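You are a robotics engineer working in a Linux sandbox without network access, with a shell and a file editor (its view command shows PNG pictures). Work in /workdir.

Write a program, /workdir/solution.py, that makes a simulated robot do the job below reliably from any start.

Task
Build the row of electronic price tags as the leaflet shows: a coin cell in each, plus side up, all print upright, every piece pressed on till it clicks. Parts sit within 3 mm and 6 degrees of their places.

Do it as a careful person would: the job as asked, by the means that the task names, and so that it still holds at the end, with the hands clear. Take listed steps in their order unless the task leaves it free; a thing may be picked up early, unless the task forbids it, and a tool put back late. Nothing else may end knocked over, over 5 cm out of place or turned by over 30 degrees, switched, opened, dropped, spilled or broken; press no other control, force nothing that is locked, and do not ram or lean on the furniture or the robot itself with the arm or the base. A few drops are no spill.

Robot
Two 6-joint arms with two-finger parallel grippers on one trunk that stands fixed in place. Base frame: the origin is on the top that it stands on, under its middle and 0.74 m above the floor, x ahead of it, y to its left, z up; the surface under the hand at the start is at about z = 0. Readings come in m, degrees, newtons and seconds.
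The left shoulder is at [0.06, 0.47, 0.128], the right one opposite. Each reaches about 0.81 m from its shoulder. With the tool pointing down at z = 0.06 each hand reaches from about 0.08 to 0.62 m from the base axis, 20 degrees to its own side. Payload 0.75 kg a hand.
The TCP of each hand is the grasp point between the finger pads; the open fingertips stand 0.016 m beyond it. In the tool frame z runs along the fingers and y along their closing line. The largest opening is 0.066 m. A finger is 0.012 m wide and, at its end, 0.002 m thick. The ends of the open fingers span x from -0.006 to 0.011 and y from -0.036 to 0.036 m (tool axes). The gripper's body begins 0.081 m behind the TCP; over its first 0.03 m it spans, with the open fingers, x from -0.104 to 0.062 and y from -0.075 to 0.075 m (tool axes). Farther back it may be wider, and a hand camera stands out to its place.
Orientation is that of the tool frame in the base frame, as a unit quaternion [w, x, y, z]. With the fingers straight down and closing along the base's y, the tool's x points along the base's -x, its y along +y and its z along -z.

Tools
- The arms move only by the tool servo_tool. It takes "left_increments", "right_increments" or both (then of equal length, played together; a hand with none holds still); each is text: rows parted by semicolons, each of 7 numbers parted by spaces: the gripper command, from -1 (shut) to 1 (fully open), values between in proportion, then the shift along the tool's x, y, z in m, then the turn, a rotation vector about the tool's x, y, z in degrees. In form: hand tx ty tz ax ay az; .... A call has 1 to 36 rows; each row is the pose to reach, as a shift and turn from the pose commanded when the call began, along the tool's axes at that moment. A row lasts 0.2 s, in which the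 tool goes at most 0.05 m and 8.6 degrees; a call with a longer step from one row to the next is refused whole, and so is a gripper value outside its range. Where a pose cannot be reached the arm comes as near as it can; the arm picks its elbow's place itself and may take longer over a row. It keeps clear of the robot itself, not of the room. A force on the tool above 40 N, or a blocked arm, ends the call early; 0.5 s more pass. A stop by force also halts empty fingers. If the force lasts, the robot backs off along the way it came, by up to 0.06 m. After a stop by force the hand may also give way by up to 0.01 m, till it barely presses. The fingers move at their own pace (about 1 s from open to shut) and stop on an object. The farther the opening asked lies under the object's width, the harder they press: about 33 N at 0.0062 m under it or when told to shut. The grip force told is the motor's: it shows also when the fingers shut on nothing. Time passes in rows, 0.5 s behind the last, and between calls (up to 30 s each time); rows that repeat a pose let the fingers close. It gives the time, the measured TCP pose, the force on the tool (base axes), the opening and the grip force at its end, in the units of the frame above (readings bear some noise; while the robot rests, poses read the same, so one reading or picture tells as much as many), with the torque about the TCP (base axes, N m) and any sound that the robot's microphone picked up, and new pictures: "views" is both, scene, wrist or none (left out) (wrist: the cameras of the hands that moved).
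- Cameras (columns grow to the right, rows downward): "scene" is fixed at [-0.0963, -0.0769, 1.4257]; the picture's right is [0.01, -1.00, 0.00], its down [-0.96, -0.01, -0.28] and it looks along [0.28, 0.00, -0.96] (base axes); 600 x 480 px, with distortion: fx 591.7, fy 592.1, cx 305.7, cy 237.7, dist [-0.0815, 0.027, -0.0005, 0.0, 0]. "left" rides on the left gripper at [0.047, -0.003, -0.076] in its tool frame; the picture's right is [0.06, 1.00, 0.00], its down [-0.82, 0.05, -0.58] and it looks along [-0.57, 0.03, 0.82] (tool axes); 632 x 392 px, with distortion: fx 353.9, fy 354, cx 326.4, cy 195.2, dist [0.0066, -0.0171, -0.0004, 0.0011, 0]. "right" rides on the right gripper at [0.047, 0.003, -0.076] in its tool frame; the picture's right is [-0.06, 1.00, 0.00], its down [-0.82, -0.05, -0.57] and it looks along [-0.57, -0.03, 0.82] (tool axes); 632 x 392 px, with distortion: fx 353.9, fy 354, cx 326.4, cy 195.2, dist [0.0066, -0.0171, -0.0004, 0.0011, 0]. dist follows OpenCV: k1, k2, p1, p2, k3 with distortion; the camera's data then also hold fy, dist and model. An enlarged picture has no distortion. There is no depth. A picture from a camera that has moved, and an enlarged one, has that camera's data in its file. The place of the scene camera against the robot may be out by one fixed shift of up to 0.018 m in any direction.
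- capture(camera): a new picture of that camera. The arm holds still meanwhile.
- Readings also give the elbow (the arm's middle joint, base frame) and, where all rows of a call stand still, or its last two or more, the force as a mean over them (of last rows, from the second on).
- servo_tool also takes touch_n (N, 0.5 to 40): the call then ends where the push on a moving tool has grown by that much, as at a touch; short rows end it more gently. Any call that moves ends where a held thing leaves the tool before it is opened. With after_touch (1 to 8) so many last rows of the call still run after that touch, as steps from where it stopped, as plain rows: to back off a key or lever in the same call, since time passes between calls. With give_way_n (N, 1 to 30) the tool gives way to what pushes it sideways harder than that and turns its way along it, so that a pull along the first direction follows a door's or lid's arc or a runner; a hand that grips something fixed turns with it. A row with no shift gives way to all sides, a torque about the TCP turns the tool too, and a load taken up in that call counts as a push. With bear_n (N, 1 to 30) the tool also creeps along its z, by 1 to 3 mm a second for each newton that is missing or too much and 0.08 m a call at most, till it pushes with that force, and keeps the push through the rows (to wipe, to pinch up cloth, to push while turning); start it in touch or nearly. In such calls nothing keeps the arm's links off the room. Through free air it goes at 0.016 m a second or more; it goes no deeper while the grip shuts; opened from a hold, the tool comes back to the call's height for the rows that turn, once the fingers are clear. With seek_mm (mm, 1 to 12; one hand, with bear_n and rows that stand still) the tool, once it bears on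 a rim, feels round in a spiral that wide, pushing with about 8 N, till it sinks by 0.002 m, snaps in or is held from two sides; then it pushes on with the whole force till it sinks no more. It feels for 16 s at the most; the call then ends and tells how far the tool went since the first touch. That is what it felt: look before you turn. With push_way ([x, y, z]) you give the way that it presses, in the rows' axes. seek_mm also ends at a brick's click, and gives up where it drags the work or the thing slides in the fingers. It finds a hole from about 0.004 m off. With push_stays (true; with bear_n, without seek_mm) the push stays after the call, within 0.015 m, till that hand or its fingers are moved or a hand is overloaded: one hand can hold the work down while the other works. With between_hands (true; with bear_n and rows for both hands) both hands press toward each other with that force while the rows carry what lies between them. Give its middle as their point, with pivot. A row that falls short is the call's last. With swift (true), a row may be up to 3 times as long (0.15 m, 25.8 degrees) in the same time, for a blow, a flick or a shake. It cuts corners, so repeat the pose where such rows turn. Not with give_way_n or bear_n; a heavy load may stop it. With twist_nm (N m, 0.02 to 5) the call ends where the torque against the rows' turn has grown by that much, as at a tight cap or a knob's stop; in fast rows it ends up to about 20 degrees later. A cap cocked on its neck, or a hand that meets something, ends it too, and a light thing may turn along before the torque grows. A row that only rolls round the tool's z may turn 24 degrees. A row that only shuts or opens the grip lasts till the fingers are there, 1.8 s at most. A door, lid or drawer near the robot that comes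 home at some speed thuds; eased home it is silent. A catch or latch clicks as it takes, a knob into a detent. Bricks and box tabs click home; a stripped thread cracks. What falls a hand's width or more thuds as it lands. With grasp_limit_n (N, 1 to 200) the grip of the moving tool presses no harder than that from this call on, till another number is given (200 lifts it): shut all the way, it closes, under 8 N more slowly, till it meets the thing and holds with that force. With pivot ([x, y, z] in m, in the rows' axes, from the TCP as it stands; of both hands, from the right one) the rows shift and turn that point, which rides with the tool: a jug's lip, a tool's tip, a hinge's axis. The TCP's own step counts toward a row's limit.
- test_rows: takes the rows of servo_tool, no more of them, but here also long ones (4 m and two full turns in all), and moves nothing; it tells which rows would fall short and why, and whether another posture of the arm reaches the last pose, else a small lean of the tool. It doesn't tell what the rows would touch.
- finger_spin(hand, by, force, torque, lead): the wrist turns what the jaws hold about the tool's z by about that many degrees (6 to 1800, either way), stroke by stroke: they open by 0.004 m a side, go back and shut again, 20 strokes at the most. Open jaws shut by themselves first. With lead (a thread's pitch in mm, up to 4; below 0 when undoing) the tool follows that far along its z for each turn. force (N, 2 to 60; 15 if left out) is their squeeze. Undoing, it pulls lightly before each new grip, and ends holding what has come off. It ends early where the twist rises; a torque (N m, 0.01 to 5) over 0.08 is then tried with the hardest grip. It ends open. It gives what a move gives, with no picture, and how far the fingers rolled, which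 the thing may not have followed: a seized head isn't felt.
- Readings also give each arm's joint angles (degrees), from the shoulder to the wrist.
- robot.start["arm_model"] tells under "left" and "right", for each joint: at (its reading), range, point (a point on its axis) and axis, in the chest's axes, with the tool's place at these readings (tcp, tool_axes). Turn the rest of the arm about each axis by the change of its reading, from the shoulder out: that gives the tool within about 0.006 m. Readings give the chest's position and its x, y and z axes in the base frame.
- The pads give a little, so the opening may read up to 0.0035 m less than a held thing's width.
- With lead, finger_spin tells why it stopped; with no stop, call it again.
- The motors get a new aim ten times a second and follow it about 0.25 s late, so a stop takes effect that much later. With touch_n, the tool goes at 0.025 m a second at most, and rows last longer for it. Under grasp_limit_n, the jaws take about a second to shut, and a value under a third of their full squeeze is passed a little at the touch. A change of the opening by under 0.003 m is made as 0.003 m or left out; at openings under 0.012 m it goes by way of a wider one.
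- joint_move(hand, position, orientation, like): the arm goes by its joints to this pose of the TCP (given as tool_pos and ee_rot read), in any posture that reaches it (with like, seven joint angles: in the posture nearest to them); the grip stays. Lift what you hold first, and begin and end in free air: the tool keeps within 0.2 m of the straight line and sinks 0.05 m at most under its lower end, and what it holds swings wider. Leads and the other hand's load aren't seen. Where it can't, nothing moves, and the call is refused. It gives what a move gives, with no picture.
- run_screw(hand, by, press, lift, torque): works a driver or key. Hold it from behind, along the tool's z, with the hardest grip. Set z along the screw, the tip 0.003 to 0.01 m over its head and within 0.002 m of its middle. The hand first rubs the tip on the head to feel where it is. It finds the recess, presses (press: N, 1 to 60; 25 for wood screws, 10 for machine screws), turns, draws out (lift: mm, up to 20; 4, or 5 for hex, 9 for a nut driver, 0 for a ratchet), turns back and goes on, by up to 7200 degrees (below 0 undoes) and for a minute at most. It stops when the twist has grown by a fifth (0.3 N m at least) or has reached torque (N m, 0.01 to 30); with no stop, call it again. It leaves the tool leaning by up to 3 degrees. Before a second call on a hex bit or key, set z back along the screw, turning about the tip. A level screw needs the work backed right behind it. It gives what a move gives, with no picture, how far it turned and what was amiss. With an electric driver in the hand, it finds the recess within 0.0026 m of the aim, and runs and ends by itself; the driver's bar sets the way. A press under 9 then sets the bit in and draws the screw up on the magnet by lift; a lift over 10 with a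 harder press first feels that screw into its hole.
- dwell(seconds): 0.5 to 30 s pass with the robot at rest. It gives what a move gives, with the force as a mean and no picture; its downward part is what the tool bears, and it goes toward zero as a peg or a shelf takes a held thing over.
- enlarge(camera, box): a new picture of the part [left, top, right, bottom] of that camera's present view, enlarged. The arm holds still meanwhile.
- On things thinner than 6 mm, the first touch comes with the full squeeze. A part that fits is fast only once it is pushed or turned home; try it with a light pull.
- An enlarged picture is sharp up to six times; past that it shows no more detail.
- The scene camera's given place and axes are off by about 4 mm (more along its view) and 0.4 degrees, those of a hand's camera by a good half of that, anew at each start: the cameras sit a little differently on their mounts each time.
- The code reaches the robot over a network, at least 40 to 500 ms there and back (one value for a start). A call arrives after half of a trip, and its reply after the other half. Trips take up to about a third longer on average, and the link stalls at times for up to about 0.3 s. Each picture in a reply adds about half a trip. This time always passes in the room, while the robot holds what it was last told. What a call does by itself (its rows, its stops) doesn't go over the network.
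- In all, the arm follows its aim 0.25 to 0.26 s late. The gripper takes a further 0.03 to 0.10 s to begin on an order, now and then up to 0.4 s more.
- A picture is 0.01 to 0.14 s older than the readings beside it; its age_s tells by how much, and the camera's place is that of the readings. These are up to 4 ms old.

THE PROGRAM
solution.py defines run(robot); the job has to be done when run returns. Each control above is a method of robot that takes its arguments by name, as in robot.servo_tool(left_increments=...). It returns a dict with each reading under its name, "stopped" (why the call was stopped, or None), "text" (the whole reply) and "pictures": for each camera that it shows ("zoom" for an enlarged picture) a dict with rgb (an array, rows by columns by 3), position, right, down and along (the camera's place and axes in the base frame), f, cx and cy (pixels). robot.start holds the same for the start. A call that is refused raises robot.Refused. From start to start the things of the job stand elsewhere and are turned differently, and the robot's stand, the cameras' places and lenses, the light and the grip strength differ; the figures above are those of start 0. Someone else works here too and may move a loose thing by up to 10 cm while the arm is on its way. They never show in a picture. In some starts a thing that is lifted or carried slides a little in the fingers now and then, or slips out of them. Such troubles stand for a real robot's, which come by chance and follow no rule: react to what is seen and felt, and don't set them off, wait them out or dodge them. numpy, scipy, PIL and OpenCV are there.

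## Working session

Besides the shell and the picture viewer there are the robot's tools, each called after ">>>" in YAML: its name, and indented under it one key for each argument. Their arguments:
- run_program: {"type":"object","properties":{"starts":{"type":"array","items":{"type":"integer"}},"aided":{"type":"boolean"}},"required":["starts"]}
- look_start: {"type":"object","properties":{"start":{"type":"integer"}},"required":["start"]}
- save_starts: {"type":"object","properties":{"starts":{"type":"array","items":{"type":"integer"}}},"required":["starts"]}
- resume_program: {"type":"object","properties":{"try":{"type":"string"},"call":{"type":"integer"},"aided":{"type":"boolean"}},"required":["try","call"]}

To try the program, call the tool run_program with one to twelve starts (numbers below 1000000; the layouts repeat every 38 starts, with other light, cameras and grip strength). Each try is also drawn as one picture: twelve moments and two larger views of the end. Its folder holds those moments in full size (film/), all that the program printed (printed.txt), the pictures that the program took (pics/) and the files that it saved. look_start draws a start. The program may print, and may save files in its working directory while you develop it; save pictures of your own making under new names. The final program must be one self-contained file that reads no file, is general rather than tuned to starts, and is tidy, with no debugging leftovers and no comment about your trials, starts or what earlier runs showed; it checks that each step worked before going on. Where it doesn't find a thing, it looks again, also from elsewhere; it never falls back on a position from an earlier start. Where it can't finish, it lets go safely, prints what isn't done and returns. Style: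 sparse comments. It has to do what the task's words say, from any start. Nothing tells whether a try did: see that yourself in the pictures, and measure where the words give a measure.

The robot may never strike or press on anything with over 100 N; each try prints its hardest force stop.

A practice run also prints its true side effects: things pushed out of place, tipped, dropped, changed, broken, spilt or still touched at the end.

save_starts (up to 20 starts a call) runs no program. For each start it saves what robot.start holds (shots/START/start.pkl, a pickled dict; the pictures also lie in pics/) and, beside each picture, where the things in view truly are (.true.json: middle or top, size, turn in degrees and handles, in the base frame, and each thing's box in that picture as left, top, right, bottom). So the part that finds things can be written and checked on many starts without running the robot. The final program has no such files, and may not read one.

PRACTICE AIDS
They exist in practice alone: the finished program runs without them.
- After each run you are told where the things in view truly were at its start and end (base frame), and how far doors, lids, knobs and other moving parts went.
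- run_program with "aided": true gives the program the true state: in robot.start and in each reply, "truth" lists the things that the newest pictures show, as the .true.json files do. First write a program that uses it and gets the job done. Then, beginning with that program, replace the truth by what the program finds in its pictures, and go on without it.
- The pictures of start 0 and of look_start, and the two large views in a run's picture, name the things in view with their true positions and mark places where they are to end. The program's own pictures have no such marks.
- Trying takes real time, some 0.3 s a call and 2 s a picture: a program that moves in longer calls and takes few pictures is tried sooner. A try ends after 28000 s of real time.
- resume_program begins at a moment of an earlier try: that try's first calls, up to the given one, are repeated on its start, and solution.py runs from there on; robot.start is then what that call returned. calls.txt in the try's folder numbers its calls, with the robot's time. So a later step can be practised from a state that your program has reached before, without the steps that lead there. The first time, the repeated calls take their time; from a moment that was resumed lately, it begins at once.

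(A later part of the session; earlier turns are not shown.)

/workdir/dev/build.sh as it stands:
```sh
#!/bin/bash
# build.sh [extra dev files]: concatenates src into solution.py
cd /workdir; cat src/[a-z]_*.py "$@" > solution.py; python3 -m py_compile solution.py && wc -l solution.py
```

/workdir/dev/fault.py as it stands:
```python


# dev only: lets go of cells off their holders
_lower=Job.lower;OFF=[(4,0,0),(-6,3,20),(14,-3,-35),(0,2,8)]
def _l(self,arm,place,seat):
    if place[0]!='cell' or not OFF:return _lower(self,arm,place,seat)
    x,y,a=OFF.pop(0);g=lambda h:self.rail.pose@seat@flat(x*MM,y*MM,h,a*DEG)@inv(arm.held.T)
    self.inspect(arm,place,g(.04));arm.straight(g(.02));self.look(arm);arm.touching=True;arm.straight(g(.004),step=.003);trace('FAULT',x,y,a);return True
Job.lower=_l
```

```bash
cd /workdir; cat src/g_find.py src/h_eyes.py
```

```text
# ---------------------------------------------------------------- finding things on the table

WOOD_WEIGHT = 280


def plan_view(view, tool, height):
    """The picture laid on the map, and how near (0 to 1) each cell is seen."""
    fine = [(axis[:, None] + np.array([-0.25, 0.25]) * MAP_STEP).ravel() for axis in (MAP_X, MAP_Y)]
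    Q = apply(inv(tool), grid(*fine, height))
    uv, local = view.project(Q), apply(view.to_camera, Q)
    near = np.clip(1 - norm(local, axis=2) / 0.62, 0, 1) * view.sees(uv) * (local[..., 2] > 0.03)
    image = cv2.resize(view.read(view.sharp, uv), (len(MAP_Y), len(MAP_X)), interpolation=cv2.INTER_AREA)
    return image, np.minimum.reduce([near[i::2, j::2] for i in (0, 1) for j in (0, 1)])


def grounds(image, seen):
    """Where the plan view shows wood, and where the mat's dark grey or the rail's blue."""
    logs = np.log(image + 8)
    tint = logs[..., :2] - logs[..., 1:]
    woody = seen & (norm(tint - (0.33, 0.45), axis=2) < 0.24)
    typical = np.median(tint[woody], axis=0) if woody.any() else np.array([0.33, 0.45])
    along, across = tint @ typical / (typical @ typical), tint @ (typical[::-1] * (1, -1)) / norm(typical)
    level = np.median(logs[woody, 0]) if woody.any() else 5.0
    grey = (norm(tint, axis=2) < 0.3) & (logs[..., 0] < level - 0.3)
    return seen & (abs(along - 1) < 0.42) & (abs(across) < 0.08), seen & (grey | (along < -0.1) & (abs(across) < 0.2))


def templates(group):
    """Top views of a group of (shape, pose) on wood and on the mat."""
    counts = 2 * np.rint(group[0][0].size[:2] / 2 / MAP_STEP + 1.5).astype(int) + 1
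    P = grid(*((np.arange(3 * n) - (3 * n - 1) / 2) * MAP_STEP / 3 for n in counts))
    for ground in ("wood", "mat"):
        image = np.tile(np.r_[COLOUR[ground], WOOD_WEIGHT * (ground == "wood")], (P[..., 0].size, 1))
        for shape, T in group:
            height, colour = from_above(shape, apply(inv(T), P.reshape(-1, 3)))
            image[height > -1] = np.pad(colour[height > -1], ((0, 0), (0, 1)))
        yield cv2.GaussianBlur(np.float32(image.reshape(counts[0], 3, counts[1], 3, 4).mean((1, 3))), (0, 0), 1)


def matches(image, wood, seen, groups, yaws, least):
    """(score, name, pose) where a template fits the plan view, the best first."""
    if seen.sum() < 100:
        return []
    cells = np.argwhere(seen)
    patterns = {name: list(templates(group)) for name, group in groups.items()}
    image = np.dstack([image, WOOD_WEIGHT * wood])
    image = cv2.GaussianBlur(np.where(seen[..., None], image, np.median(image[seen], axis=0)), (0, 0), 0.7)
    image = np.dstack([image, seen]).astype(np.float32)
    found = []
    for yaw in yaws:
        R = rz(yaw)[:2, :2]
        turned = cells @ R
        lo = turned.min(0) - 3
        size = np.int32(turned.max(0) + 4 - lo)
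        picture = cv2.warpAffine(image, np.c_[R[::-1, ::-1], (R @ lo)[::-1]], tuple(size[::-1]), flags=cv2.WARP_INVERSE_MAP | 1)
        colours = np.ascontiguousarray(picture[..., :4])
        for name, group in patterns.items():
            h, w = group[0].shape[:2]
            if h > size[0] or w > size[1]:
                continue
            whole = cv2.blur(picture[..., 4], (w, h))[h // 2:size[0] - h // 2, w // 2:size[1] - w // 2] > 0.8
            for flip in (1,) if name in ("stop", "cell", "stand") else (1, -1):
                score = np.max([cv2.matchTemplate(colours, p[::flip, ::flip].copy(), cv2.TM_CCOEFF_NORMED) for p in group], 0) * whole
                for i, j in np.argwhere((score > least) & (score == cv2.dilate(score, np.ones((9, 9))))):
                    x, y = R @ (lo + (i + h // 2, j + w // 2)) * MAP_STEP + (MAP_X[0], MAP_Y[0])
                    found.append((score[i, j], name, flat(x, y, 0, yaw + np.pi * (flip < 0))))
    return sorted(found, key=first, reverse=True)


def outline(shape, margin):
    corners = shape.corners + np.sign(shape.corners) * margin
    return np.vstack(np.linspace(corners, np.roll(corners, 1, 0), 6, endpoint=False))


def among(kind, T, parts):
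    """Whether one of these (kind, pose) is a like part that lies alike."""
    reach, parallel = (0.011, -1) if kind == "cell" else (0.018, 0.9)
    return any(other in family(kind) and norm((T - U)[:2, 3]) < reach and abs(T[:, 0] @ U[:, 0]) > parallel for other, U in parts)


def detect(view, tool, kinds, seated, fallen):
    """(kind, fit) of loose parts in a view. Round the point fallen they may lie on other things, and tilted."""
    image, near = plan_view(view, tool, 0.01)
    seen = near > 0.1
    wood, dark = grounds(image, seen)
    ground = wood | dark | ~seen
    groups = {kind: [(SHAPES[kind], np.eye(4))] for kind in kinds}
    rims = {kind: (outline(SHAPES[kind], -0.3 * SHAPES[kind].size[:2].min()), outline(SHAPES[kind], 0.009)) for kind in kinds}
    found, tried, taken = [], [], []
    for score, kind, T in matches(image, wood, seen, groups, np.arange(12) * 15 * DEG, 0.55 if fallen is None else 0.4):
        at = T[:2, 3]
        anyhow = fallen is not None and norm(at - fallen[:2]) < 0.11
        inner, outer = (cells_of(apply(T, rim)) for rim in rims[kind])
        if wood[inner].mean() > 0.35 or not anyhow and (ground[inner].mean() > 0.8 or ground[outer].mean() < 0.75):
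            continue
        if len(tried) > 30 or any(norm(at - p[:2]) < 0.028 for p in taken):
            continue
        if among(kind, T, tried):
            continue
        tried.append((kind, T))
        G = inv(tool) @ raised(T, 0.01 - 0.8 * SHAPES[kind].size[2])
        ray = apply(inv(G), view.mount[:3, 3])
        cov = spread(2, 1, 12 if anyhow else 3, 20 if kind == "cell" else 6)
        cov[:3, :3] += np.outer(ray, ray) * ((0.012 if anyhow else 0.008) / norm(ray)) ** 2
        turns = [flat(0, 0, 0, a) for a in np.linspace(0, 2 * np.pi, {"stop": 1, "cell": 6}.get(kind, 2), endpoint=False)]
        fits = [Fit(view, SHAPES[kind], G @ turn, adjoint(turn).T @ cov @ adjoint(turn)) for turn in turns]
        alike, kind, fit = max(((likeness(view, k, fit.T), k, fit) for k in family(kind) for fit in fits), key=lambda c: c[0] + c[2].quality)
        trace("     try", kind, at.round(3), round(score, 2), round(fit.quality, 2), round(alike, 2), fit.count)
        if among(kind, tool @ fit.T, seated):
            continue
        if fit.quality > 0.8 and fit.count > 25 and alike > (0.75 if kind != "cell" else 0.3 if anyhow else 0.55) or kind == "back" and fit.quality > 0.6:
            fit.merit, fit.anyhow = alike + fit.quality, anyhow
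            found.append((kind, fit))
            taken.append(apply(tool, fit.T[:3, 3]))
    return found


# ---------------------------------------------------------------- keeping track of the things

TRAVEL = 0.05
PARTS = {"back": 4, "cell": 4, "flag": 1, "stop": 2, **{colour: 1 for colour in FRONTS}}
# Tool poses that show one arm's side of the table: bearing, reach, height, lean, roll.
SURVEY = np.array([(15, 0.34, 0.36, 30, -150), (45, 0.5, 0.36, 40, -150), (75, 0.42, 0.3, 15, -150), (60, 0.34, 0.3, 15, -150),
                   (35, 0.36, 0.3, 0, 0), (45, 0.34, 0.3, 15, 150), (15, 0.42, 0.36, 30, 150)])


def trace(*words):
    pass


class Scene:
    """Moves the arms about and looks."""

    def __init__(self, robot):
        self.robot, self.belief = robot, Belief()
        self.arms = [Arm(robot, hand, self.belief) for hand in ("left", "right")]
        self.room = Room([arm.link.shoulder for arm in self.arms])
        self.rail, self.stand = (Thing(self.belief, kind, np.eye(4), spread(1, 1, 1, 1)) for kind in ("rail", "stand"))
        self.things, self.seated, self.active, self.surveys = [], [], None, 0

    def loose(self, kinds):
        return [thing for thing in self.things if thing.kind in kinds and thing.carrier is None]

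    def travel(self, arm, T):
        low = TRAVEL + 0.02 - arm.pose[2, 3]
        if low > 0.01:
            arm.straight(raised(arm.pose, low))
        arm.follow(self.room.route(arm, arm.link.inverse(raised(T, max(0, TRAVEL + 0.02 - T[2, 3])))))

    def rest(self, arm):
        self.travel(arm, pose(arm.link.shoulder * (1, 1, 0) + (0.22, 0, 0.25), ry(np.pi)))

    def use(self, arm):
        if self.active not in (None, arm):
            self.rest(self.active)
        self.active = arm
        if arm.astray:
            arm.sync(0.03 * (arm.pose[2, 3] < 0.12))

    def expected(self, arm, thing):
        G, H = thing.seen_from(arm)
        return G, H - adjoint(inv(G)) @ self.belief.rows((arm.index[12:], np.eye(6)))

    def news(self, arm, thing, fit):
        """What the fit tells the filter: slopes, residual and noise."""
        G, H = self.expected(arm, thing)
        # The fingers hide the ends of a short part, whose rounded edges then tell little of depth and tilt.
        doubt = 60 if thing is arm.held and thing.kind in ("flag", "stop") else 1
        return H, offset(G, fit.T) + fit.rest, fit.noise + doubt * fit.depth_noise

    def measure(self, arm, view, thing, least):
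        """Fits the thing where it is expected, then farther round, and learns from it."""
        G, H = self.expected(arm, thing)
        view.set_mount(arm.mount)
        to_tool, is_rail = inv(arm.pose), thing is self.rail
        others = [(other.shape, to_tool @ other.pose) for other in self.things if other is not thing and (
            other is arm.held or other.near(thing.pose[:3, 3], 0.06) or thing.near(other.pose[:3, 3], 0.04))]
        for wider, needed in (spread(0.7 + is_rail, 0.7, 0.7, 0.6), least), (spread(6, 1.5, 1.5, 3), 0.8):
            # Along the rail, like edges follow closely, and one is easily taken for the next.
            fit = max((Fit(view, thing.shape, G @ flat(x * MM, 0), 2 * self.belief.spread(H), wider, others)
                       for x in (0, -3.5, 3.5)[:1 + 2 * is_rail]), key=lambda fit: fit.quality)
            if fit.count < 30:
                trace("   lost", thing.kind, round(fit.quality, 2), fit.count)
                return False
            news = self.news(arm, thing, fit)
            surprise = self.belief.surprise(*news)
            trace("   see", thing.kind, round(fit.quality, 2), fit.count, news[1], round(surprise))
            if fit.quality > max(needed, min(0.55 + 0.01 * surprise, 0.8)) and (surprise < 25 or self.has_slid(arm, thing, news)):
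                self.belief.update(*news)
                if thing.carrier is None and thing.kind in PARTS:
                    thing.recognise(view, fit.T)
                    thing.settle()
                return True
        trace("   lost", thing.kind, round(fit.quality, 2), fit.count)
        return False

    def has_slid(self, arm, thing, news):
        """Allows for a slide in the fingers or on the table, if that explains the news."""
        before, miss = self.belief.P.copy(), news[1]
        slack = 3 * np.diag(miss ** 2) if thing is arm.held else spread(2 * norm(miss[:3]) / MM, 0, 0, 2 * miss[5] / DEG)
        self.belief.loosen(thing.index, slack + spread(1, 0.3, 0.3, 1))
        if self.belief.surprise(*news) < 20:
            return True
        self.belief.P = before
        return False

    def study(self, arm, view, things, reach, least):
        """Measures those things that are in view and this near; gives the ones found."""
        found = []
        for thing in things:
            P = apply(inv(arm.pose) @ thing.pose, thing.shape.points[::7])
            shown = view.sees(view.project(P)) & (norm(P - arm.mount[:3, 3], axis=1) < reach)
            if shown.mean() > (0.1 if thing is self.rail else 0.4) and self.measure(arm, view, thing, least):
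                found.append(thing)
        return found

    def look(self, arm, view=None):
        """Measures what the hand holds and what lies under it."""
        if arm.held:
            self.belief.loosen(arm.held.index, spread(0.3, 0.3, 0.5, 0.2))
        here = arm.pose[:3, 3]
        things = [thing for thing in self.things if thing.near(here, 0.065)]
        things.sort(key=lambda thing: (thing is not arm.held, thing is self.rail, norm(thing.pose[:3, 3] - here)))
        return self.study(arm, view or arm.view(), things, 0.25, 0.55)

    def lies_inside_row(self, kind, T):
        """Pieces of the fitted parts can look like a loose one, which would then reach into them."""
        P = apply(inv(self.rail.pose) @ T, grid(*(np.linspace(-0.4, 0.4, 30) * size for size in SHAPES[kind].size[:2])).reshape(-1, 3))
        return bool(self.seated) and (from_above(self.rail.shape, P * (1, 1, 0))[0] - P[:, 2]).max() > 0.0075

    def take_in(self, arm, view, kinds, fallen=None):
        """Notes the loose parts that a view from high up shows."""
        seated = [(kind, self.rail.pose @ pose(at)) for kind, at in self.seated]
        # An empty holder looks much like a cell.
        seated += [("cell", T @ flat(RING_X * MM, 0)) for kind, T in seated if kind == "back"]
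        for kind, fit in sorted(detect(view, arm.pose, kinds, seated, fallen), key=lambda found: -found[1].merit):
            T = arm.pose @ fit.T
            if self.lies_inside_row(kind, T):
                continue
            twins = [thing for thing in self.loose(family(kind)) if thing.near(T[:3, 3], 0.06)]
            for twin in twins:
                if twin.pose[:3, 0] @ T[:3, 0] < 0:
                    twin.turn_round()
            surprise, thing = min(((self.belief.surprise(*self.news(arm, twin, fit)), twin) for twin in twins), key=first, default=(np.inf, None))
            if surprise > 30:
                height, tilt = (7, 15) if fit.anyhow or kind == "cell" else (1, 5)
                thing = Thing(self.belief, kind, flat(*T[:2, 3], height * MM, yaw_of(T)), spread(100, height + 1.5, tilt, 30))
                if self.belief.surprise(*self.news(arm, thing, fit)) < 30:
                    self.things.append(thing)
            trace("   found", kind, T[:3, 3].round(3), round(fit.merit, 2), round(surprise, 1), thing in self.things)
            if thing in self.things:
                self.belief.update(*self.news(arm, thing, fit))
                thing.merit += fit.merit - 1
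                thing.recognise(view, fit.T)
            for twin in twins + [thing]:
                twin.settle()

    def weed(self):
        """Of loose parts that overlap, keeps the best attested."""
        kept = []
        for thing in sorted(self.loose(PARTS), key=lambda t: -t.merit):
            if any(other.near(thing.pose[:3, 3], 0.008) or thing.near(other.pose[:3, 3], 0.008) for other in kept):
                self.things.remove(thing)
            else:
                kept.append(thing)

    def survey(self, kinds):
        """Looks the whole table over, each time from other places."""
        shots = []
        for arm in self.arms[::-1 if self.active is self.arms[1] else 1]:
            self.use(arm)
            arm.grip = 1.0
            for row in SURVEY:
                bearing, reach, height, lean, roll = row + RNG.uniform(-1, 1, 5) * (10, 0.03, 0, 6, 12) * (self.surveys > 0)
                R = rz(-arm.side * bearing * DEG)
                T = pose(arm.link.shoulder * (1, 1, 0) + R @ (reach, 0, height), R @ ry(np.pi - lean * DEG) @ rz(-arm.side * roll * DEG))
                if self.surveys == 0 or self.room.ease(arm, T) > -1:
                    self.travel(arm, T)
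                    shots.append((arm, arm.reply, arm.view()))
                    self.take_in(arm, shots[-1][2], kinds)
        self.surveys += 1
        self.weed()
        self.map_out(shots)

    def map_out(self, shots):
        """Joins the views to a plan, which shows the rail, the stand and the free room."""
        present = [(arm, arm.reply) for arm in self.arms]
        best = np.zeros((len(MAP_X), len(MAP_Y)))
        image, wood = np.zeros((*best.shape, 3), np.float32), best > 0
        for arm, reply, view in shots:
            arm.note(reply)
            plan, near = plan_view(view, arm.pose, 0.006)
            nearer = near > best
            image[nearer], wood[nearer], best[nearer] = plan[nearer], grounds(plan, near > 0)[0][nearer], near[nearer]
        posts = [flat(x * MM, 0, STAND_TOP * MM) for x in CELL_X]
        all_mat = np.where(wood[..., None], COLOUR["mat"], image), np.zeros_like(wood)
        for thing, load, plan in (self.rail, [], all_mat), (self.stand, [(SHAPES["cell"], post) for post in posts], (image, wood)):
            group = {thing.kind: [(thing.shape, np.eye(4))] + load}
            for score, _, T in [] if thing in self.things else matches(*plan, best > 0, group, np.arange(0, np.pi, 3 * DEG), 0.4)[:1]:
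                trace("   located", thing.kind, T[:3, 3].round(3), round(score, 2))
                thing.reset(raised(T @ HALF_TURN if T[1, 0] > 0 else T, 0.0015), spread(8, 2, 1.5, 2))
                cells = [Thing(self.belief, "cell", post, spread(1, 0.3, 1, 4), thing) for post in posts if thing is self.stand]
                for cell in cells:
                    cell.hand_over(None, 0)
                    cell.merit = 1.0
                known, self.things, sightings = self.things, self.things + [thing] + cells, 0
                for arm, reply, view in shots:
                    arm.note(reply)
                    sightings += len(self.study(arm, view, [thing], 0.55, 0.7))
                if not sightings:
                    self.things = known
        for arm, reply in present:
            arm.note(reply)
        self.room.learn(wood, self.things)

    def lookouts(self, arm, point, distance):
        """Two easy tool poses, well apart in turn, from which the camera is aimed at the point."""
        poses = []
        for yaw in np.arange(12) * 30 * DEG:
            for lean in (0, 15, 30):
                T = pose(R=rz(yaw) @ ry(np.pi + lean * DEG))
                T[:3, 3] = point - apply(T @ arm.mount, EZ * distance)
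                poses.append((self.room.ease(arm, T) + 0.1 * RNG.random(), T))
        best = max(poses, key=first)
        other = max((entry for entry in poses if entry[1][:3, 1] @ best[1][:3, 1] < 0.6), key=first)
        return [T for ease, T in (best, other) if ease > -2]

    def lose(self, arm, thing):
        """Forgets a part that isn't where it was thought to be, and looks for it round there."""
        trace("LOSE", thing.kind, thing.pose[:3, 3].round(3))
        self.things.remove(thing)
        kinds, point = family(thing.kind), thing.pose[:3, 3] * (1, 1, 0)
        known = len(self.loose(kinds))
        for T in self.lookouts(arm, point, 0.21) + self.lookouts(arm, point, 0.38):
            self.travel(arm, T)
            arm.set_gap(OPEN)
            self.take_in(arm, arm.view(), kinds, point)
            self.weed()
            if len(self.loose(kinds)) > known:
                break
```

```bash
cd /workdir; sed -n 1,290p src/i_job.py
```

```text
# ---------------------------------------------------------------- the job

# Per kind, in mm: the fingertips' height over the part's bottom; the part's height over its seat
# when it rests in the seat's mouth and when it rests on the rim; the seat's play.
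HANDLING = {"back": (6, 1, 3, 0.9), "cell": (1.9, 0, 2.6, 0.75), "flag": (8, 1, 3, 0.9), "stop": (8, 1, 3, 0.9),
            **{colour: (5, 1, 2, 0.9) for colour in FRONTS}}
# The leaflet's steps: each part's kind, and its seat along and above the rail in mm.
STEPS = ([("back", x, RAIL_FLOOR) for x in TAG_X],
         [("cell", x + RING_X, RAIL_FLOOR + CELL_SEAT) for x in TAG_X],
         [(kind, x, RAIL_FLOOR + FRONT_SEAT) for kind, x in zip(FRONTS, TAG_X)],
         [("flag", 0, RAIL_FLOOR)],
         [("stop", x, RAIL_FLOOR) for x in STOP_X])
MAX_SETBACKS, MAX_SURVEYS = 16, 5
DRAG, CELL_OPENING = 0.05, 0.029


class GiveUp(Exception):
    pass


def seat_of(place):
    return flat(place[1] * MM, 0, place[2] * MM)


def leaning(angle):
    """The tool's pose with its fingertips at the origin."""
    return pose(R=ry(np.pi + angle * DEG)) @ pose(-TIP)


def grasps(kind, rough=False):
    """Tool poses in the part's frame, each with its drawback; rough ones only serve to shift a part."""
    long, is_cell = SHAPES[kind].size[0] > 0.05, kind == "cell"
    leans = (0, 10, -10, 20, -20) + (35, -35) * (rough and not is_cell)
    if is_cell:
        turns, shifts = range(0, 180, 30) if rough else (90, 60, 120), (0,)
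    elif long:
        turns, shifts = (0,), (-6, -22, 22) if rough else (-6,)
    else:
        turns, shifts = (0, 90) if rough else (0,), (0,)
    for turn, half, lean, shift in product(turns, (0, np.pi), leans, shifts):
        height = HANDLING[kind][0] + 0.04 * abs(lean) * is_cell
        G = flat(0, 0, height * MM, half) @ flat(shift * MM, 0, 0, turn * DEG) @ leaning(lean)
        yield G, abs(lean) / (20 if is_cell else 50) + 0.15 * (shift != shifts[0]) + 0.15 * (turn != turns[0])


def widths(thing, G):
    """The part's width between the pads in this grasp, and the opening for it."""
    width = thing.shape.size[int(abs(G[1, 1]) > 0.5)]
    return width, width + (0.011 if thing.kind == "cell" else 0.016)


def lowest_tip(arm, G):
    """The lowest corner of the fingertips in the frame of a part that lies at G in the tool frame."""
    return min(apply(inv(G), np.vstack(finger_outlines(arm.gap))), key=lambda p: p[2])


class SeatGuess:
    """Where the seat truly lies, counted from where the camera puts it."""

    def __init__(self, kind):
        self.mouth, self.rim, self.play = np.array(HANDLING[kind][1:]) * MM
        self.points = RNG.normal(size=(1500, 3)) * (0.8, 0.5, 0.5) * MM
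        self.weights = np.full(len(self.points), 1 / len(self.points))
        self.inside = self.weights

    def fits(self, at, slack):
        return special.expit((self.play - np.abs(at[:2] - self.points[:, :2])) / slack).prod(1)

    def best(self):
        nearby = grid(*[np.linspace(-2.5, 2.5, 21) * MM] * 2).reshape(-1, 3)
        return max(nearby, key=lambda at: self.weights @ self.fits(at, 0.3 * MM))[:2]

    def rests_at(self, at):
        """The chance that a part which has come to rest here is in the seat, not on its rim."""
        z = at[2] - self.points[:, 2]
        sunk, on_rim = (np.exp(-0.5 * (np.maximum(d, 0) / (0.5 * MM)) ** 2) + 0.02 for d in (z - self.mouth, self.rim - z))
        fits = self.fits(at, 0.15 * MM)
        self.inside, outside = self.weights * fits * sunk, self.weights * (1 - fits) * on_rim
        total = self.inside.sum() + outside.sum()
        self.inside, self.weights = self.inside / total, (self.inside + outside) / total
        return self.inside.sum()

    def refused(self):
        self.weights = self.weights - 0.85 * self.inside
        self.weights /= self.weights.sum()


class Job(Scene):
    def __init__(self, robot):
        super().__init__(robot)
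        self.todo = [list(step) for step in STEPS]
        self.failed, self.target = [], None

    # ---- planning

    def ease(self, arm, T):
        failures = sum(norm(T[:3, 3] - U[:3, 3]) < 0.015 and np.sum(T[:3, :3] * U[:3, :3]) > 2.9 for U in self.failed)
        # Over the rail, the camera sees more of it when it faces the rail's middle.
        blind = self.rail.near(T[:3, 3], 0.01) * np.clip(4 * T[:3, 0] @ (self.rail.pose - T)[:3, 3], 0, 0.5)
        return min(self.room.ease(arm, T), self.room.ease(arm, raised(T, TRAVEL))) - 0.7 * failures - blind

    def hindrance(self, thing, G):
        """Grows with how far the open fingertips would reach into the table or into other things."""
        half = widths(thing, G)[1] / 2
        tips = apply(thing.pose @ G, TIP + grid((-0.005, 0.005), (-half - 0.003, -half, half, half + 0.003)).reshape(-1, 3))
        depth = min(0, thing.pose[2, 3]) - tips[:, 2].min()
        for other in self.things:
            if other is not thing and other.near(thing.pose[:3, 3], 0.06):
                P = apply(inv(other.pose), tips)
                depth = max(depth, (from_above(other.shape, P * (1, 1, 0))[0] - P[:, 2]).max())
        return np.clip(depth / MM, 0, 3)

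    def picks(self, thing, rough=False):
        """(score, arm, grasp) for each way to take the part up."""
        ways = [(G, cost + self.hindrance(thing, G)) for G, cost in grasps(thing.kind, rough)]
        return [(self.ease(arm, thing.pose @ G) - cost, arm, G) for arm in self.arms for G, cost in ways]

    def puts(self, kind, seat):
        return [(self.ease(arm, self.rail.pose @ seat @ G) - cost, arm, G) for arm in self.arms for G, cost in grasps(kind)]

    def crowding(self, thing):
        """A function that tells how short of bare table the part would be at a spot."""
        bare = self.room.bare.copy()
        for other in self.things:
            if other is not thing:
                paint(bare, other, 0)
        space = ndimage.distance_transform_edt(bare) * MAP_STEP
        reach = thing.shape.size[0] / 2 - 0.008
        ends = np.array([(-reach, 0, 0), (reach, 0, 0), (0, 0.02, 0), (0, -0.02, 0)])
        return lambda spot: max(0, 0.04 - space[cells_of(apply(spot, ends))].min())

    def drags(self, thing):
        """(score, arm, tool pose in the part's frame, shift) for each way to draw the part to where it can be taken."""
        crowding, rough = self.crowding(thing), list(grasps(thing.kind, rough=True))
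        for bearing in np.arange(12) * 30 * DEG:
            shift = thing.pose[:3, :3] @ rz(bearing)[:, 0] * (DRAG, DRAG, 0)
            spot = pose(shift) @ thing.pose
            onward = max(self.ease(arm, spot @ G) - cost for arm in self.arms for G, cost in rough) - 30 * crowding(spot)
            for x, turn, lean in product(np.array([0, -0.22, 0.22]) * thing.shape.size[0], (0, np.pi), (0, 20, -20, 35, -35, 50, -50)):
                height = from_above(thing.shape, np.array([[x, 0, 0]]))[0][0] + 0.005 * np.sin(abs(lean) * DEG)
                G = flat(x, 0, height, bearing + turn) @ leaning(lean)
                for arm in self.arms:
                    ease = min(self.ease(arm, T @ G) for T in (thing.pose, spot))
                    yield ease + onward - abs(lean) / 100 - 10 * abs(x), arm, G, shift

    def relay(self, thing, picks, puts):
        """(score, arm, grasp, spot): a bare spot to shift the part to, from which one of puts can take it."""
        picks, puts = (sorted(ways, key=first, reverse=True)[:8] for ways in (picks, puts))
        picks, puts = ([way for way in ways if way[0] > ways[0][0] - 0.7] for ways in (picks, puts))
        crowding, spots = self.crowding(thing), []
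        for x, y, _ in grid(np.arange(0.06, 0.46, 0.02), np.arange(-0.5, 0.5, 0.02)).reshape(-1, 3):
            spans = [min(norm(way[1].link.shoulder[:2] - (x, y)) for way in ways) for ways in (picks, puts)]
            for yaw in np.arange(6) * np.pi / 6 if 0.22 < min(spans) and max(spans) < 0.62 and np.hypot(x, y) > 0.12 else ():
                cost = 100 * crowding(flat(x, y, 0, yaw)) + 8 * max(0, max(spans) - 0.5) + norm(thing.pose[:2, 3] - (x, y)) / 2
                spots.append((-cost, x, y, yaw))
        best = (-np.inf, None, None, None)
        for merit, x, y, yaw in sorted(spots, reverse=True)[:200]:
            if merit + picks[0][0] + puts[0][0] < best[0] + 0.05:
                break
            for spot in flat(x, y, 0, yaw), flat(x, y, 0, yaw + np.pi):
                there, onward = (max(((score + self.ease(arm, spot @ G), arm, G) for score, arm, G in ways), key=first) for ways in (picks, puts))
                best = max(best, (merit + there[0] + onward[0], *there[1:], spot), key=first)
        return best

    # ---- handling

    def feel_ground(self, arm, thing, G):
        """Touches what the part lies on with the open fingertips, to learn where they end; True if that is far off."""
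        ground = (STAND_PLATE - STAND_TOP) * MM * (thing.pose[2, 3] > 0.008)
        arm.touching = True
        arm.straight(raised(thing.pose @ G, ground - (HANDLING[thing.kind][0] + 1) * MM), step=0.004)
        arm.push(arm.q, -4 * EZ)
        if thing not in self.look(arm):
            return False
        seen, H = thing.seen_from(arm)
        x, y, z = lowest_tip(arm, seen)
        trace("FELT", arm.hand, thing.kind, round((z - ground) / MM, 1), (arm.mount[:3, 3] / MM).round(1))
        if abs(ground - z) > 9 * MM:
            return False
        far_off = abs(ground - z) > 2.5 * MM
        self.belief.loosen(arm.index[14:15], far_off * (ground - z) ** 2)
        self.belief.update(-np.array([[0, 0, 1, y, -x, 0]]) @ H, np.array([ground - z]), (0.5 * MM) ** 2)
        arm.touches += 1
        return far_off

    def has_plain_ground(self, thing):
        """Whether the part lies level on one of the stand's posts, or on the table far from the rail and the stand."""
        at = thing.pose[:3, 3]
        if self.stand in self.things and self.stand.near(at, 0.03):
            local = apply(inv(self.stand.pose), at) / MM
            return thing.kind == "cell" and min(norm(local - (x, 0, STAND_TOP)) for x in CELL_X) < 4
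        return at[2] < 0.008 and tilt_of(thing.pose) < 5 * DEG and not self.rail.near(at, 0.06)

    def approach(self, arm, T, opening):
        self.target = T
        self.use(arm)
        arm.grip = grip_for(opening)
        self.travel(arm, raised(T, TRAVEL))

    @staticmethod
    def rise(arm, T):
        arm.straight(T, step=0.007)
        arm.touching = False

    def confirm(self, arm, thing):
        if thing not in self.look(arm):
            self.lose(arm, thing)
            raise Mishap("a part wasn't where it had been seen")

    def drag(self, arm, thing, G, shift):
        """Draws the part over the table under the shut fingertips, and finds it anew."""
        self.approach(arm, thing.pose @ G, OPEN)
        self.confirm(arm, thing)
        self.target = thing.pose @ G
        arm.straight(raised(self.target, 0.02), step=0.005, grip=-1.0)
        arm.touching = True
        arm.straight(raised(self.target, -0.004), step=0.004)
        arm.straight(raised(pose(shift) @ self.target, -0.004), step=0.004)
        thing.T = pose(shift) @ thing.T
        self.rise(arm, raised(arm.pose, 0.03))
        self.failed.append(self.target)
        self.lose(arm, thing)

    def pick(self, arm, thing, G):
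        kind, (width, opening) = thing.kind, widths(thing, G)
        G = raised(G, min(self.hindrance(thing, G) * MM, 0.2 * thing.shape.size[2]))
        self.approach(arm, thing.pose @ G, opening)
        to_feel = arm.touches < 3 or kind == "cell"
        for step in range(9):
            self.confirm(arm, thing)
            miss = apply(arm.pose, TIP) - apply(thing.pose @ G, TIP)
            turned = norm(offset(arm.pose, thing.pose @ G)[3:])
            trace("pick miss", thing.kind, (miss / MM).round(1), round(turned / DEG))
            if thing.kind != kind or turned > 60 * DEG or self.room.ease(arm, thing.pose @ G) < -5:
                raise Mishap("a part lies otherwise than it seemed")
            aside, above = norm(miss[:2]), miss[2]
            if abs(above) < (0.04 * thing.shape.size[2] + (0.2 + 0.1 * step) * MM) and aside < 2.2 * MM:
                break
            self.target = thing.pose @ G
            if aside > 0.005 or above > 0.03:
                arm.straight(raised(self.target, TRAVEL if aside > 0.035 else 0.02), step=0.008)
                continue
            if to_feel and self.has_plain_ground(thing):
                for _ in range(3):
                    if not self.feel_ground(arm, thing, G):
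                        break
            # The joints' friction is foreseeable only on a way that leads down for some length.
            if arm.touching or above < 0.005:
                arm.straight(raised(thing.pose @ G, 0.01))
            to_feel = arm.touching = False
            arm.straight(thing.pose @ G, step=0.006)
        else:
            raise Mishap("the hand didn't get to its grasp")
        arm.set_gap(0)
        trace("shut", arm.gap)
        if not width - 4 * MM < arm.gap < width + 2 * MM:
            arm.set_gap(opening)
            self.lose(arm, thing)
            raise Mishap("a grasp missed")
        thing.hand_over(arm, spread(1.5, 0.5, 1.5, 7 if kind == "cell" else 2))
        arm.held, arm.held_width, arm.clicks = thing, width, 0
        arm.straight(raised(arm.pose, 0.035))
        self.look(arm)
        trace("held", offset(inv(G), thing.T))

    def release(self, arm):
        arm.set_gap(arm.gap + (0.006 if arm.held_width < 0.03 else 0.012))
        self.rise(arm, raised(arm.pose, 0.02))

    def put_down(self, arm, spot):
        thing, self.target = arm.held, spot @ inv(arm.held.T)
        self.travel(arm, raised(self.target, TRAVEL))
        self.look(arm)
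        arm.straight(raised(spot @ inv(thing.T), 0.008), step=0.01)
        arm.touching = True
        arm.straight(raised(spot @ inv(thing.T), -0.0015), step=0.003)
        thing.hand_over(None, spread(0.7, 1, 1.5, 1.5))
        arm.held = None
        self.release(arm)
        self.look(arm)

    def press(self, arm, hardest):
        """Pushes ever harder until there is a click."""
        q = arm.q
        for force in range(15, hardest + 1, 5):
            steady = arm.push(q, -force * self.rail.pose[:3, 2])
            trace("push", force, arm.reply.get(arm.hand + "_mean force"), arm.clicks, offset(arm.link.forward(q), arm.link.forward(arm.q)))
            if arm.clicks > 0 or not steady:
```

```bash
cd /workdir; sed -n 290,560p src/i_job.py; cat dev/log.py dev/rec.py
```

```text
            if arm.clicks > 0 or not steady:
                break
        arm.push(q, -2 * EZ)
        self.belief.loosen(self.rail.index, spread(1.0, 0.2, 0.2, 0.3))
        self.belief.loosen(arm.held.index, spread(0.3, 0.5, 1, 0.2))

    def misfit(self, arm, thing, seat):
        """Looks, and tells how the part lies against its seat."""
        found = self.look(arm)
        miss = offset(self.rail.pose @ seat, thing.pose)
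        trace("  miss", thing.kind, miss, thing in found, self.rail in found, TRUTH(arm, thing, self.rail, seat))
        return miss

    def inspect(self, arm, place, above):
        """Looks at a seat from beside the pose above it. Under a front's seat, the cell must still be in place."""
        holder = ("cell", place[1] + RING_X, RAIL_FLOOR + CELL_SEAT)
        back = min(0, apply(inv(above) @ self.rail.pose, seat_of(holder)[:3, 3])[0] - 0.012) * (place[0] in FRONTS)
        sides = [raised(above, up) @ pose((back, side * y, 0)) for y, up in ((0.043, 0), (0.055, 0.012)) for side in (1, -1)]
        sides.sort(key=lambda T: 10 * T[2, 3] - self.room.ease(arm, T))
        sign = None
        for T in sides[:1] + [T for T in sides[1:] if self.room.ease(arm, T) > -2]:
            self.travel(arm, T)
            view = arm.view()
            rail_seen = self.rail in self.look(arm, view)
            if place[0] not in FRONTS:
                return rail_seen
            if rail_seen:
                sign = plus_sign(view, inv(arm.pose) @ self.rail.pose @ seat_of(holder))
                trace("CHECK", sign if sign is None else (sign / (MM, MM, DEG)).round(1))
            if sign is not None and norm(sign[:2]) < 1.8 * MM and abs(sign[2]) < 6 * DEG:
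                return True
        if sign is None and (not rail_seen or sum(norm(at - seat_of(holder)[:3, 3]) < MM for _, at in self.seated) > 1):
            return rail_seen
        self.todo.insert(0, [holder])
        raise Mishap("a cell has moved in its tag")

    def lower(self, arm, place, seat):
        """Sets the held part down, each time where its seat most likely is; True once it is in."""
        thing, presses, guess = arm.held, 0, SeatGuess(arm.held.kind)
        drops_in, aim, drift = thing.kind == "cell", np.zeros(2), np.zeros(2)
        self.target = self.rail.pose @ seat @ inv(thing.T)

        def goal(height):
            T = self.rail.pose @ seat @ flat(*aim - drift, height) @ inv(thing.T)
            if norm(offset(self.target, T)[3:]) > (25 if drops_in else 15) * DEG:
                raise Mishap("the part sits askew in the fingers")
            return T

        rail_seen = self.inspect(arm, place, goal(0.04))
        arm.straight(goal(0.025))
        if self.rail not in self.look(arm) and not rail_seen:
            self.things.remove(self.rail)
            raise Mishap("the rail wasn't where it had been seen")
        for attempt in range(12):
            arm.straight(goal(guess.rim + 0.004), step=0.005)
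            trace("hover", (aim / MM).round(1), (drift / MM).round(1))
            miss = self.misfit(arm, thing, seat)
            if norm(miss[:2] - aim + drift) + abs(miss[5]) * thing.shape.size[0] / 2 * (not drops_in) < 2.5 * MM or attempt % 3 == 2:
                arm.touching = True
                arm.straight(goal(0), step=0.002)
                arm.push(arm.q, -4 * EZ)
                self.belief.loosen(self.rail.index, spread(1.0, 0.1, 0.1, 0.15))
                miss = self.misfit(arm, thing, seat)
                if drops_in:  # the fingertips land on the holder's rim before the cell is right in
                    guess.mouth = np.clip(guess.rim - lowest_tip(arm, thing.T)[2], 0, 1.5 * MM)
                chance = guess.rests_at(miss)
                drift += 0.55 * np.clip(miss[:2] - aim, -2 * MM, 2 * MM)
                trace("down", attempt, round(chance, 2))
                if drops_in and chance > 0.6 - 0.04 * attempt:
                    return True
                if not drops_in and arm.clicks <= 0 and chance > 0.3 - 0.02 * attempt:
                    presses += 1
                    self.press(arm, 30 if presses < 3 else 38)
                    guess.refused()
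                    if arm.clicks <= 0 and thing.kind in FRONTS:
                        self.rise(arm, goal(0.016))
                        self.inspect(arm, place, goal(0.04))
                if arm.clicks > 0 or presses == 5:
                    break
                aim = guess.best()
            self.rise(arm, goal(0.016))
        return arm.clicks > 0

    def insert(self, arm, place, seat):
        thing = arm.held
        try:
            home = self.lower(arm, place, seat)
        except Mishap:
            home = arm.clicks > 0
            if not home:
                raise
        if not home:
            raise Mishap(f"a {thing.kind} part didn't go home")
        thing.hand_over(None, spread(1, 1, 4, 5))
        arm.held = None
        if thing.kind != "cell":
            self.things.remove(thing)
            self.enter(place)
        self.release(arm)
        if thing.kind == "cell":
            self.follow_up(arm, thing)
        trace("PUT", thing.kind, TRUTH(arm, thing, self.rail, seat))

    def nudge_cell(self, arm, seat, sign, is_in):
        """Wipes a cell into its holder with the shut fingers, or, if it is in, turns it there."""
        shift, turn = sign[:2] * (not is_in), np.clip(sign[2], -30 * DEG, 30 * DEG) * is_in
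        beyond = -shift * 2.5 * MM / max(norm(shift), MM)
        start, end = (pose(apply(self.rail.pose @ seat, (*at, 1.5 * MM)), rz(yaw) @ arm.pose[:3, :3]) @ pose(-TIP)
                      for at, yaw in ((shift, turn / 2), (beyond, -turn / 2)))
        arm.grip = grip_for(CELL_OPENING * is_in)
        arm.straight(raised(start, 0.018), step=0.005)
        arm.set_gap(CELL_OPENING * is_in)
        arm.touching = True
        arm.straight(start, step=0.003)
        arm.set_gap(0)
        arm.straight(raised(end, -0.0015), step=0.003)
        arm.set_gap(CELL_OPENING * is_in)
        self.rise(arm, raised(arm.pose, 0.025))
        arm.set_gap(CELL_OPENING)

    def settle_cell(self, arm):
        """Sees to it that a cell in an open tag under the hand lies upright in its holder; True once it does."""
        moves = [0.025, -0.05, 0.025]
        for attempt in range(10):
            view = arm.view()
            places = self.todo[0] if self.rail in self.look(arm, view) else []
            holders = [(place, inv(arm.pose) @ self.rail.pose @ seat_of(place)) for place in places if place[0] == "cell"]
            signs = [(place, plus_sign(view, G)) for place, G in holders if norm(G[:2, 3]) < 0.07]
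            place, sign = next(((place, sign) for place, sign in signs if sign is not None), (None, None))
            trace("SIGN", place and (sign / (MM, MM, DEG)).round(1))
            if place is None and not moves:
                break
            if place is None:
                arm.straight(raised(arm.pose, 0.004) @ pose(EY * moves.pop(0)))
                continue
            is_in = norm(sign[:2]) < (1.25 + 0.1 * attempt) * MM
            if is_in and (abs(sign[2]) < 4.5 * DEG or attempt == 9):
                self.enter(place)
                return True
            self.nudge_cell(arm, seat_of(place), sign, is_in)
        return False

    def follow_up(self, arm, thing):
        """Looks where a part that has left the hand lies."""
        if thing.kind == "cell" and self.rail.near(thing.pose[:3, 3], 0.01):
            self.things.remove(thing)
            if self.settle_cell(arm):
                return
            self.things.append(thing)
        if thing not in self.look(arm):
            self.lose(arm, thing)

    def search_tags(self):
        """Looks into the open tags for a stray cell; True if one is in its holder now."""
        for place in self.todo[0]:
            _, arm, G = max(self.puts("cell", seat_of(place)), key=first)
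            self.approach(arm, self.rail.pose @ seat_of(place) @ G, CELL_OPENING)
            if self.settle_cell(arm):
                return True
        return False

    def enter(self, place):
        """From now on the part counts as a piece of the rail."""
        trace("SEATED", place[0])
        self.seated.append((place[0], seat_of(place)[:3, 3]))
        self.rail.shape = self.rail.shape.with_part(*self.seated[-1])
        self.todo[0].remove(place)

    def recover(self):
        """Takes the arm off what it met and empties its hand."""
        arm, thing, slipped = self.active, self.active.held, self.active.slipped
        if slipped:
            arm.held = None
            thing.hand_over(None, spread(2, 2, 4, 4))
        if arm.touching and not arm.astray:
            self.rise(arm, raised(arm.pose, 0.02))
        self.use(arm)
        if slipped:
            arm.set_gap(OPEN)
            self.follow_up(arm, thing)
        elif thing:
            holding = [(0, arm, inv(thing.T))]
            self.put_down(arm, self.relay(thing, holding, holding)[3])

    # ---- the order of work

    def plans(self):
        """(score, arm, grasp, part, place, seat) for each way to take a part to an open place in one go."""
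        for place in self.todo[0]:
            kind = place[0]
            wanted = sum(other[0] == kind for other in self.todo[0])
            for seat in [seat_of(place), seat_of(place) @ HALF_TURN][:1 + (kind == "stop")]:
                puts = self.puts(kind, seat)
                for thing in sorted(self.loose([kind]), key=lambda thing: -thing.merit)[:wanted]:
                    for pick, (score, arm, G) in zip(self.picks(thing), puts):
                        yield pick[0] + score, arm, G, thing, place, seat

    def advance(self):
        """Brings the easiest part to its place or nearer to it; looks again if none is known."""
        plans, kind = list(self.plans()), self.todo[0][0][0]
        if not plans and kind == "cell" and self.rail in self.things and self.search_tags():
            return
        if not plans or self.rail not in self.things:
            if self.surveys == MAX_SURVEYS:
                raise GiveUp("a part or the rail can't be found")
            return self.survey(family(kind) if self.surveys else [kind for kind in PARTS if kind != "cell"])
        score, arm, G, thing, place, seat = max(plans, key=lambda plan: plan[0] + 0.3 * (plan[1] is self.active))
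        trace("PLAN", thing.kind, thing.pose[:3, 3].round(3), seat[0, 3], arm.hand, round(score, 2))
        spot = None
        if score < -2:
            picks = self.picks(thing, rough=True)
            if max(picks, key=first)[0] < -2:
                drag = max(self.drags(thing), key=first)
                trace("DRAG", round(drag[0], 2), drag[1].hand, round(180 - tilt_of(drag[2]) / DEG), drag[3].round(3))
                if drag[0] > max(-6, max(picks, key=first)[0] - 0.5):
                    return self.drag(drag[1], thing, *drag[2:])
            shift = self.relay(thing, picks, self.puts(thing.kind, seat))
            trace("RELAY", round(shift[0], 2), shift[1] and shift[1].hand, shift[1] and shift[3][:3, 3])
            if shift[0] > score + 0.5:
                score, arm, G, spot = shift
        if score < -8:
            self.things.remove(thing)
            raise Mishap(f"a {thing.kind} part is out of reach")
        self.pick(arm, thing, G)
        if spot is None:
            self.insert(arm, place, seat)
        else:
            self.put_down(arm, spot)

    def build(self):
        self.use(self.arms[1])
        self.use(self.arms[0])
        setbacks = 0
        for _ in range(120):
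            try:
                self.recover()
                self.todo = [step for step in self.todo if step]
                if not self.todo:
                    return
                self.advance()
            except (Mishap, self.robot.Refused) as mishap:
                trace("MISHAP", mishap)
                setbacks += 1
                self.failed += [] if self.target is None else [self.target]
                if setbacks == MAX_SETBACKS:
                    raise GiveUp(f"too many steps failed; the last: {mishap}")
        raise GiveUp("the work doesn't get on")

    def withdraw(self):
        """Leaves the hand empty and clear of the work."""
        for _ in range(3):
            try:
                self.recover()
                return self.rest(self.active)
            except (Mishap, self.robot.Refused) as mishap:
                print("Couldn't withdraw:", mishap)


def run(robot):
    job = Job(robot)
    try:
        job.build()
    except (GiveUp, Mishap, robot.Refused) as reason:
        print(f"Stopped: {reason}. Not fitted:", ", ".join(kind for step in job.todo for kind, _, _ in step))
    job.withdraw()


KIND={'tag rail':'rail','coin cell':'cell','end stop':'stop','tag back':'back','sale flag':'flag','noodle sauce tag front':'orange','pickled greens tag front':'green','stock powder tag front':'red','table salt tag front':'black','cell stand':'stand'}
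def trueT(t): return flat(t['centre'][0],t['centre'][1],t['foot_top_z'][0],t['yaw']*DEG)
np.set_printoptions(suppress=True,linewidth=200)
LOG=open('log.txt','w');CALLS=[0,0,0];LAST=[]
def trace(*a):
    if str(a[0]).startswith("     try") and a[4]<.75:return
    a=[np.r_[x[:3]/MM,x[3:]/DEG].round(1) if isinstance(x,np.ndarray) and x.shape==(6,) else x for x in a]
    print('%4d %4.0f p%d'%tuple(CALLS),*a,file=LOG,flush=True)
def _near(tr,t):
    c=[x for x in tr if KIND.get(x['name'])==t.kind]
    return min(c,key=lambda x:norm(np.array(x['centre'])-t.pose[:3,3])) if c else None
def TRUTH(arm,thing,base,seat):
    tr=LAST;a,b=_near(tr,thing),_near(tr,base)
    if not(a and b):return ''
    B=trueT(b)
    if abs(wrap(yaw_of(B)-yaw_of(base.pose)))>2:B=B@HALF_TURN
    d=apply(inv(B@seat),[*a['centre'][:2],a['foot_top_z'][0]])/MM
    return 'true %.1f %.1f %.0f yaw %.0f tilt %d'%(*d,wrap((a['yaw']*DEG-yaw_of(B@seat))*2)/2/DEG,a['tilt'])


import pickle as _pk
class _Rec:
    def __init__(s,robot):
        s._r=robot;s.start=robot.start;s.Refused=robot.Refused;s._n=0;s._f=None;s._put('start',{},robot.start)
    def _put(s,name,k,r):
        r=dict(r);CALLS[0]+=name!='start';CALLS[1]=r.get('time_s',CALLS[1])
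        if r.get('pictures'):
            CALLS[2]+=name!='start'
            r['pictures']={c:{**p,'rgb':cv2.imencode('.jpg',p['rgb'],[cv2.IMWRITE_JPEG_QUALITY,97,cv2.IMWRITE_JPEG_SAMPLING_FACTOR,cv2.IMWRITE_JPEG_SAMPLING_FACTOR_444])[1]} for c,p in r['pictures'].items()}
        s.note(name,k,r)
        if 'truth' in r:LAST[:]=r['truth']
        odd=[l for l in r.get('text','').splitlines() if not l.startswith(('left_','right_','chest','time','left joints','right joints','truth','stops so far'))]
        if name!='start' and(odd or r.get('stopped')) and(name!='capture' or 'heard' in r['text']):trace('!!',name,r.get('stopped'),' / '.join(odd)[:400])
    def note(s,name,k,r=None):
        if s._f is None or s._f.tell()>30e6:
            s._f=open('rec%02d.pkl'%s._n,'wb');s._n+=1
        _pk.dump((name,k,r),s._f);s._f.flush()
    def __getattr__(s,name):
        def f(**k):
            r=getattr(s._r,name)(**k);s._put(name,k,r);return r
        return f
_view=Arm.view
def _v(a):
    v=_view(a);NOTE('state',dict(hand=a.hand,pose=a.pose,mount=a.mount,gap=a.gap,things=[(m.kind,m.pose,m.carrier is a,False,id(m)) for m in a.belief.members if isinstance(m,Thing)]));return v
Arm.view=_v
_run=run
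def run(robot):
    global NOTE
    r=_Rec(robot);NOTE=r.note
    _run(r)
```

```bash
cd /workdir; dev/build.sh dev/log.py dev/rec.py dev/fault.py
```

```text
1825 solution.py
```

>>> run_program:
  starts: [0,24]
  aided: true

```text
start 0: the program ran to its end; ended at 3109 s after 2074 calls; force stops 0; side effects: none; picture: runs/024_start0/film.png
truly, at the start (base frame, m): tag rail middle [0.383, -0.052, 0.007], turned -92.0 degrees; coin cell middle [0.261, 0.078, 0.016], turned -85.0 degrees; coin cell middle [0.266, 0.028, 0.016], turned -85.0 degrees; coin cell middle [0.27, -0.022, 0.016], turned -85.0 degrees; coin cell middle [0.274, -0.071, 0.016], turned -85.0 degrees; end stop middle [0.173, 0.005, 0.008], turned -115.0 degrees; tag back middle [0.428, 0.277, 0.006], turned -83.0 degrees; noodle sauce tag front middle [0.255, -0.454, 0.005], turned 165.0 degrees; tag back middle [0.118, 0.196, 0.006], turned 153.0 degrees; pickled greens tag front middle [0.234, -0.349, 0.005], turned 151.0 degrees; sale flag middle [0.255, -0.266, 0.008], turned 105.0 degrees; tag back middle [0.274, 0.255, 0.006], turned -49.0 degrees; stock powder tag front middle [0.446, -0.45, 0.005], turned 175.0 degrees; tag back middle [0.128, 0.31, 0.006], turned -36.0 degrees; table salt tag front middle [0.141, -0.194, 0.005], turned 8.0 degrees; end stop middle [0.287, -0.137, 0.008], turned 32.0 degrees
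truly, at the end (base frame, m): tag rail middle [0.401, -0.028, 0.007], turned -91.0 degrees; coin cell middle [0.403, 0.118, 0.013], turned -91.0 degrees; coin cell middle [0.4, -0.073, 0.013], turned -83.0 degrees; coin cell middle [0.4, -0.151, 0.013], turned -91.0 degrees; coin cell middle [0.241, -0.157, 0.003], turned 29.0 degrees; end stop middle [0.173, 0.005, 0.008], turned -115.0 degrees; tag back middle [0.403, 0.107, 0.013], turned -91.0 degrees; noodle sauce tag front middle [0.255, -0.454, 0.005], turned 165.0 degrees; tag back middle [0.402, 0.029, 0.013], turned -91.0 degrees; pickled greens tag front middle [0.234, -0.349, 0.005], turned 151.0 degrees; sale flag middle [0.255, -0.266, 0.008], turned 105.0 degrees; tag back middle [0.401, -0.085, 0.013], turned -90.0 degrees; stock powder tag front middle [0.446, -0.45, 0.005], turned 175.0 degrees; tag back middle [0.4, -0.163, 0.013], turned -91.0 degrees; table salt tag front middle [0.141, -0.194, 0.005], turned 8.0 degrees; end stop middle [0.287, -0.137, 0.008], turned 32.0 degrees
Stopped: too many steps failed; the last: a cell part didn't go home. Not fitted: cell, cell, orange, green, red, black, flag, stop, stop

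start 24: the program ran to its end; ended at 1666 s after 967 calls; force stops 0; side effects: none; picture: runs/024_start24/film.png
truly, at the start (base frame, m): tag rail middle [0.37, 0.056, 0.007], turned -82.0 degrees; coin cell middle [0.22, 0.066, 0.016], turned -92.0 degrees; coin cell middle [0.219, 0.016, 0.016], turned -92.0 degrees; coin cell middle [0.217, -0.033, 0.016], turned -92.0 degrees; coin cell middle [0.216, -0.083, 0.016], turned -92.0 degrees; tag back middle [0.173, 0.193, 0.006], turned 164.0 degrees; noodle sauce tag front middle [0.317, -0.124, 0.006], turned -141.0 degrees; tag back middle [0.111, 0.279, 0.006], turned -67.0 degrees; pickled greens tag front middle [0.17, -0.254, 0.005], turned -148.0 degrees; sale flag middle [0.231, -0.367, 0.008], turned -49.0 degrees; tag back middle [0.359, 0.302, 0.007], turned 36.0 degrees; stock powder tag front middle [0.27, -0.496, 0.005], turned 0.0 degrees; tag back middle [0.234, 0.324, 0.006], turned -175.0 degrees; table salt tag front middle [0.306, -0.307, 0.005], turned 87.0 degrees; end stop middle [0.101, 0.003, 0.008], turned 0.0 degrees; rubber mat middle [0.37, 0.056, 0.002], turned -82.0 degrees
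truly, at the end (base frame, m): tag rail middle [0.351, 0.047, 0.007], turned -100.0 degrees; end stop middle [0.383, 0.229, 0.015], turned -100.0 degrees; tag back middle [0.375, 0.179, 0.013], turned -101.0 degrees; noodle sauce tag front middle [0.375, 0.179, 0.021], turned -101.0 degrees; pickled greens tag front middle [0.361, 0.103, 0.021], turned -100.0 degrees; sale flag middle [0.351, 0.047, 0.015], turned -100.0 degrees; tag back middle [0.361, 0.103, 0.013], turned -100.0 degrees; stock powder tag front middle [0.341, -0.01, 0.021], turned -100.0 degrees; tag back middle [0.341, -0.01, 0.013], turned -101.0 degrees; price tag chart middle [0.583, -0.24, 0.133], turned -93.0 degrees; price tag leaflet middle [0.586, 0.237, 0.133], turned -89.0 degrees
```

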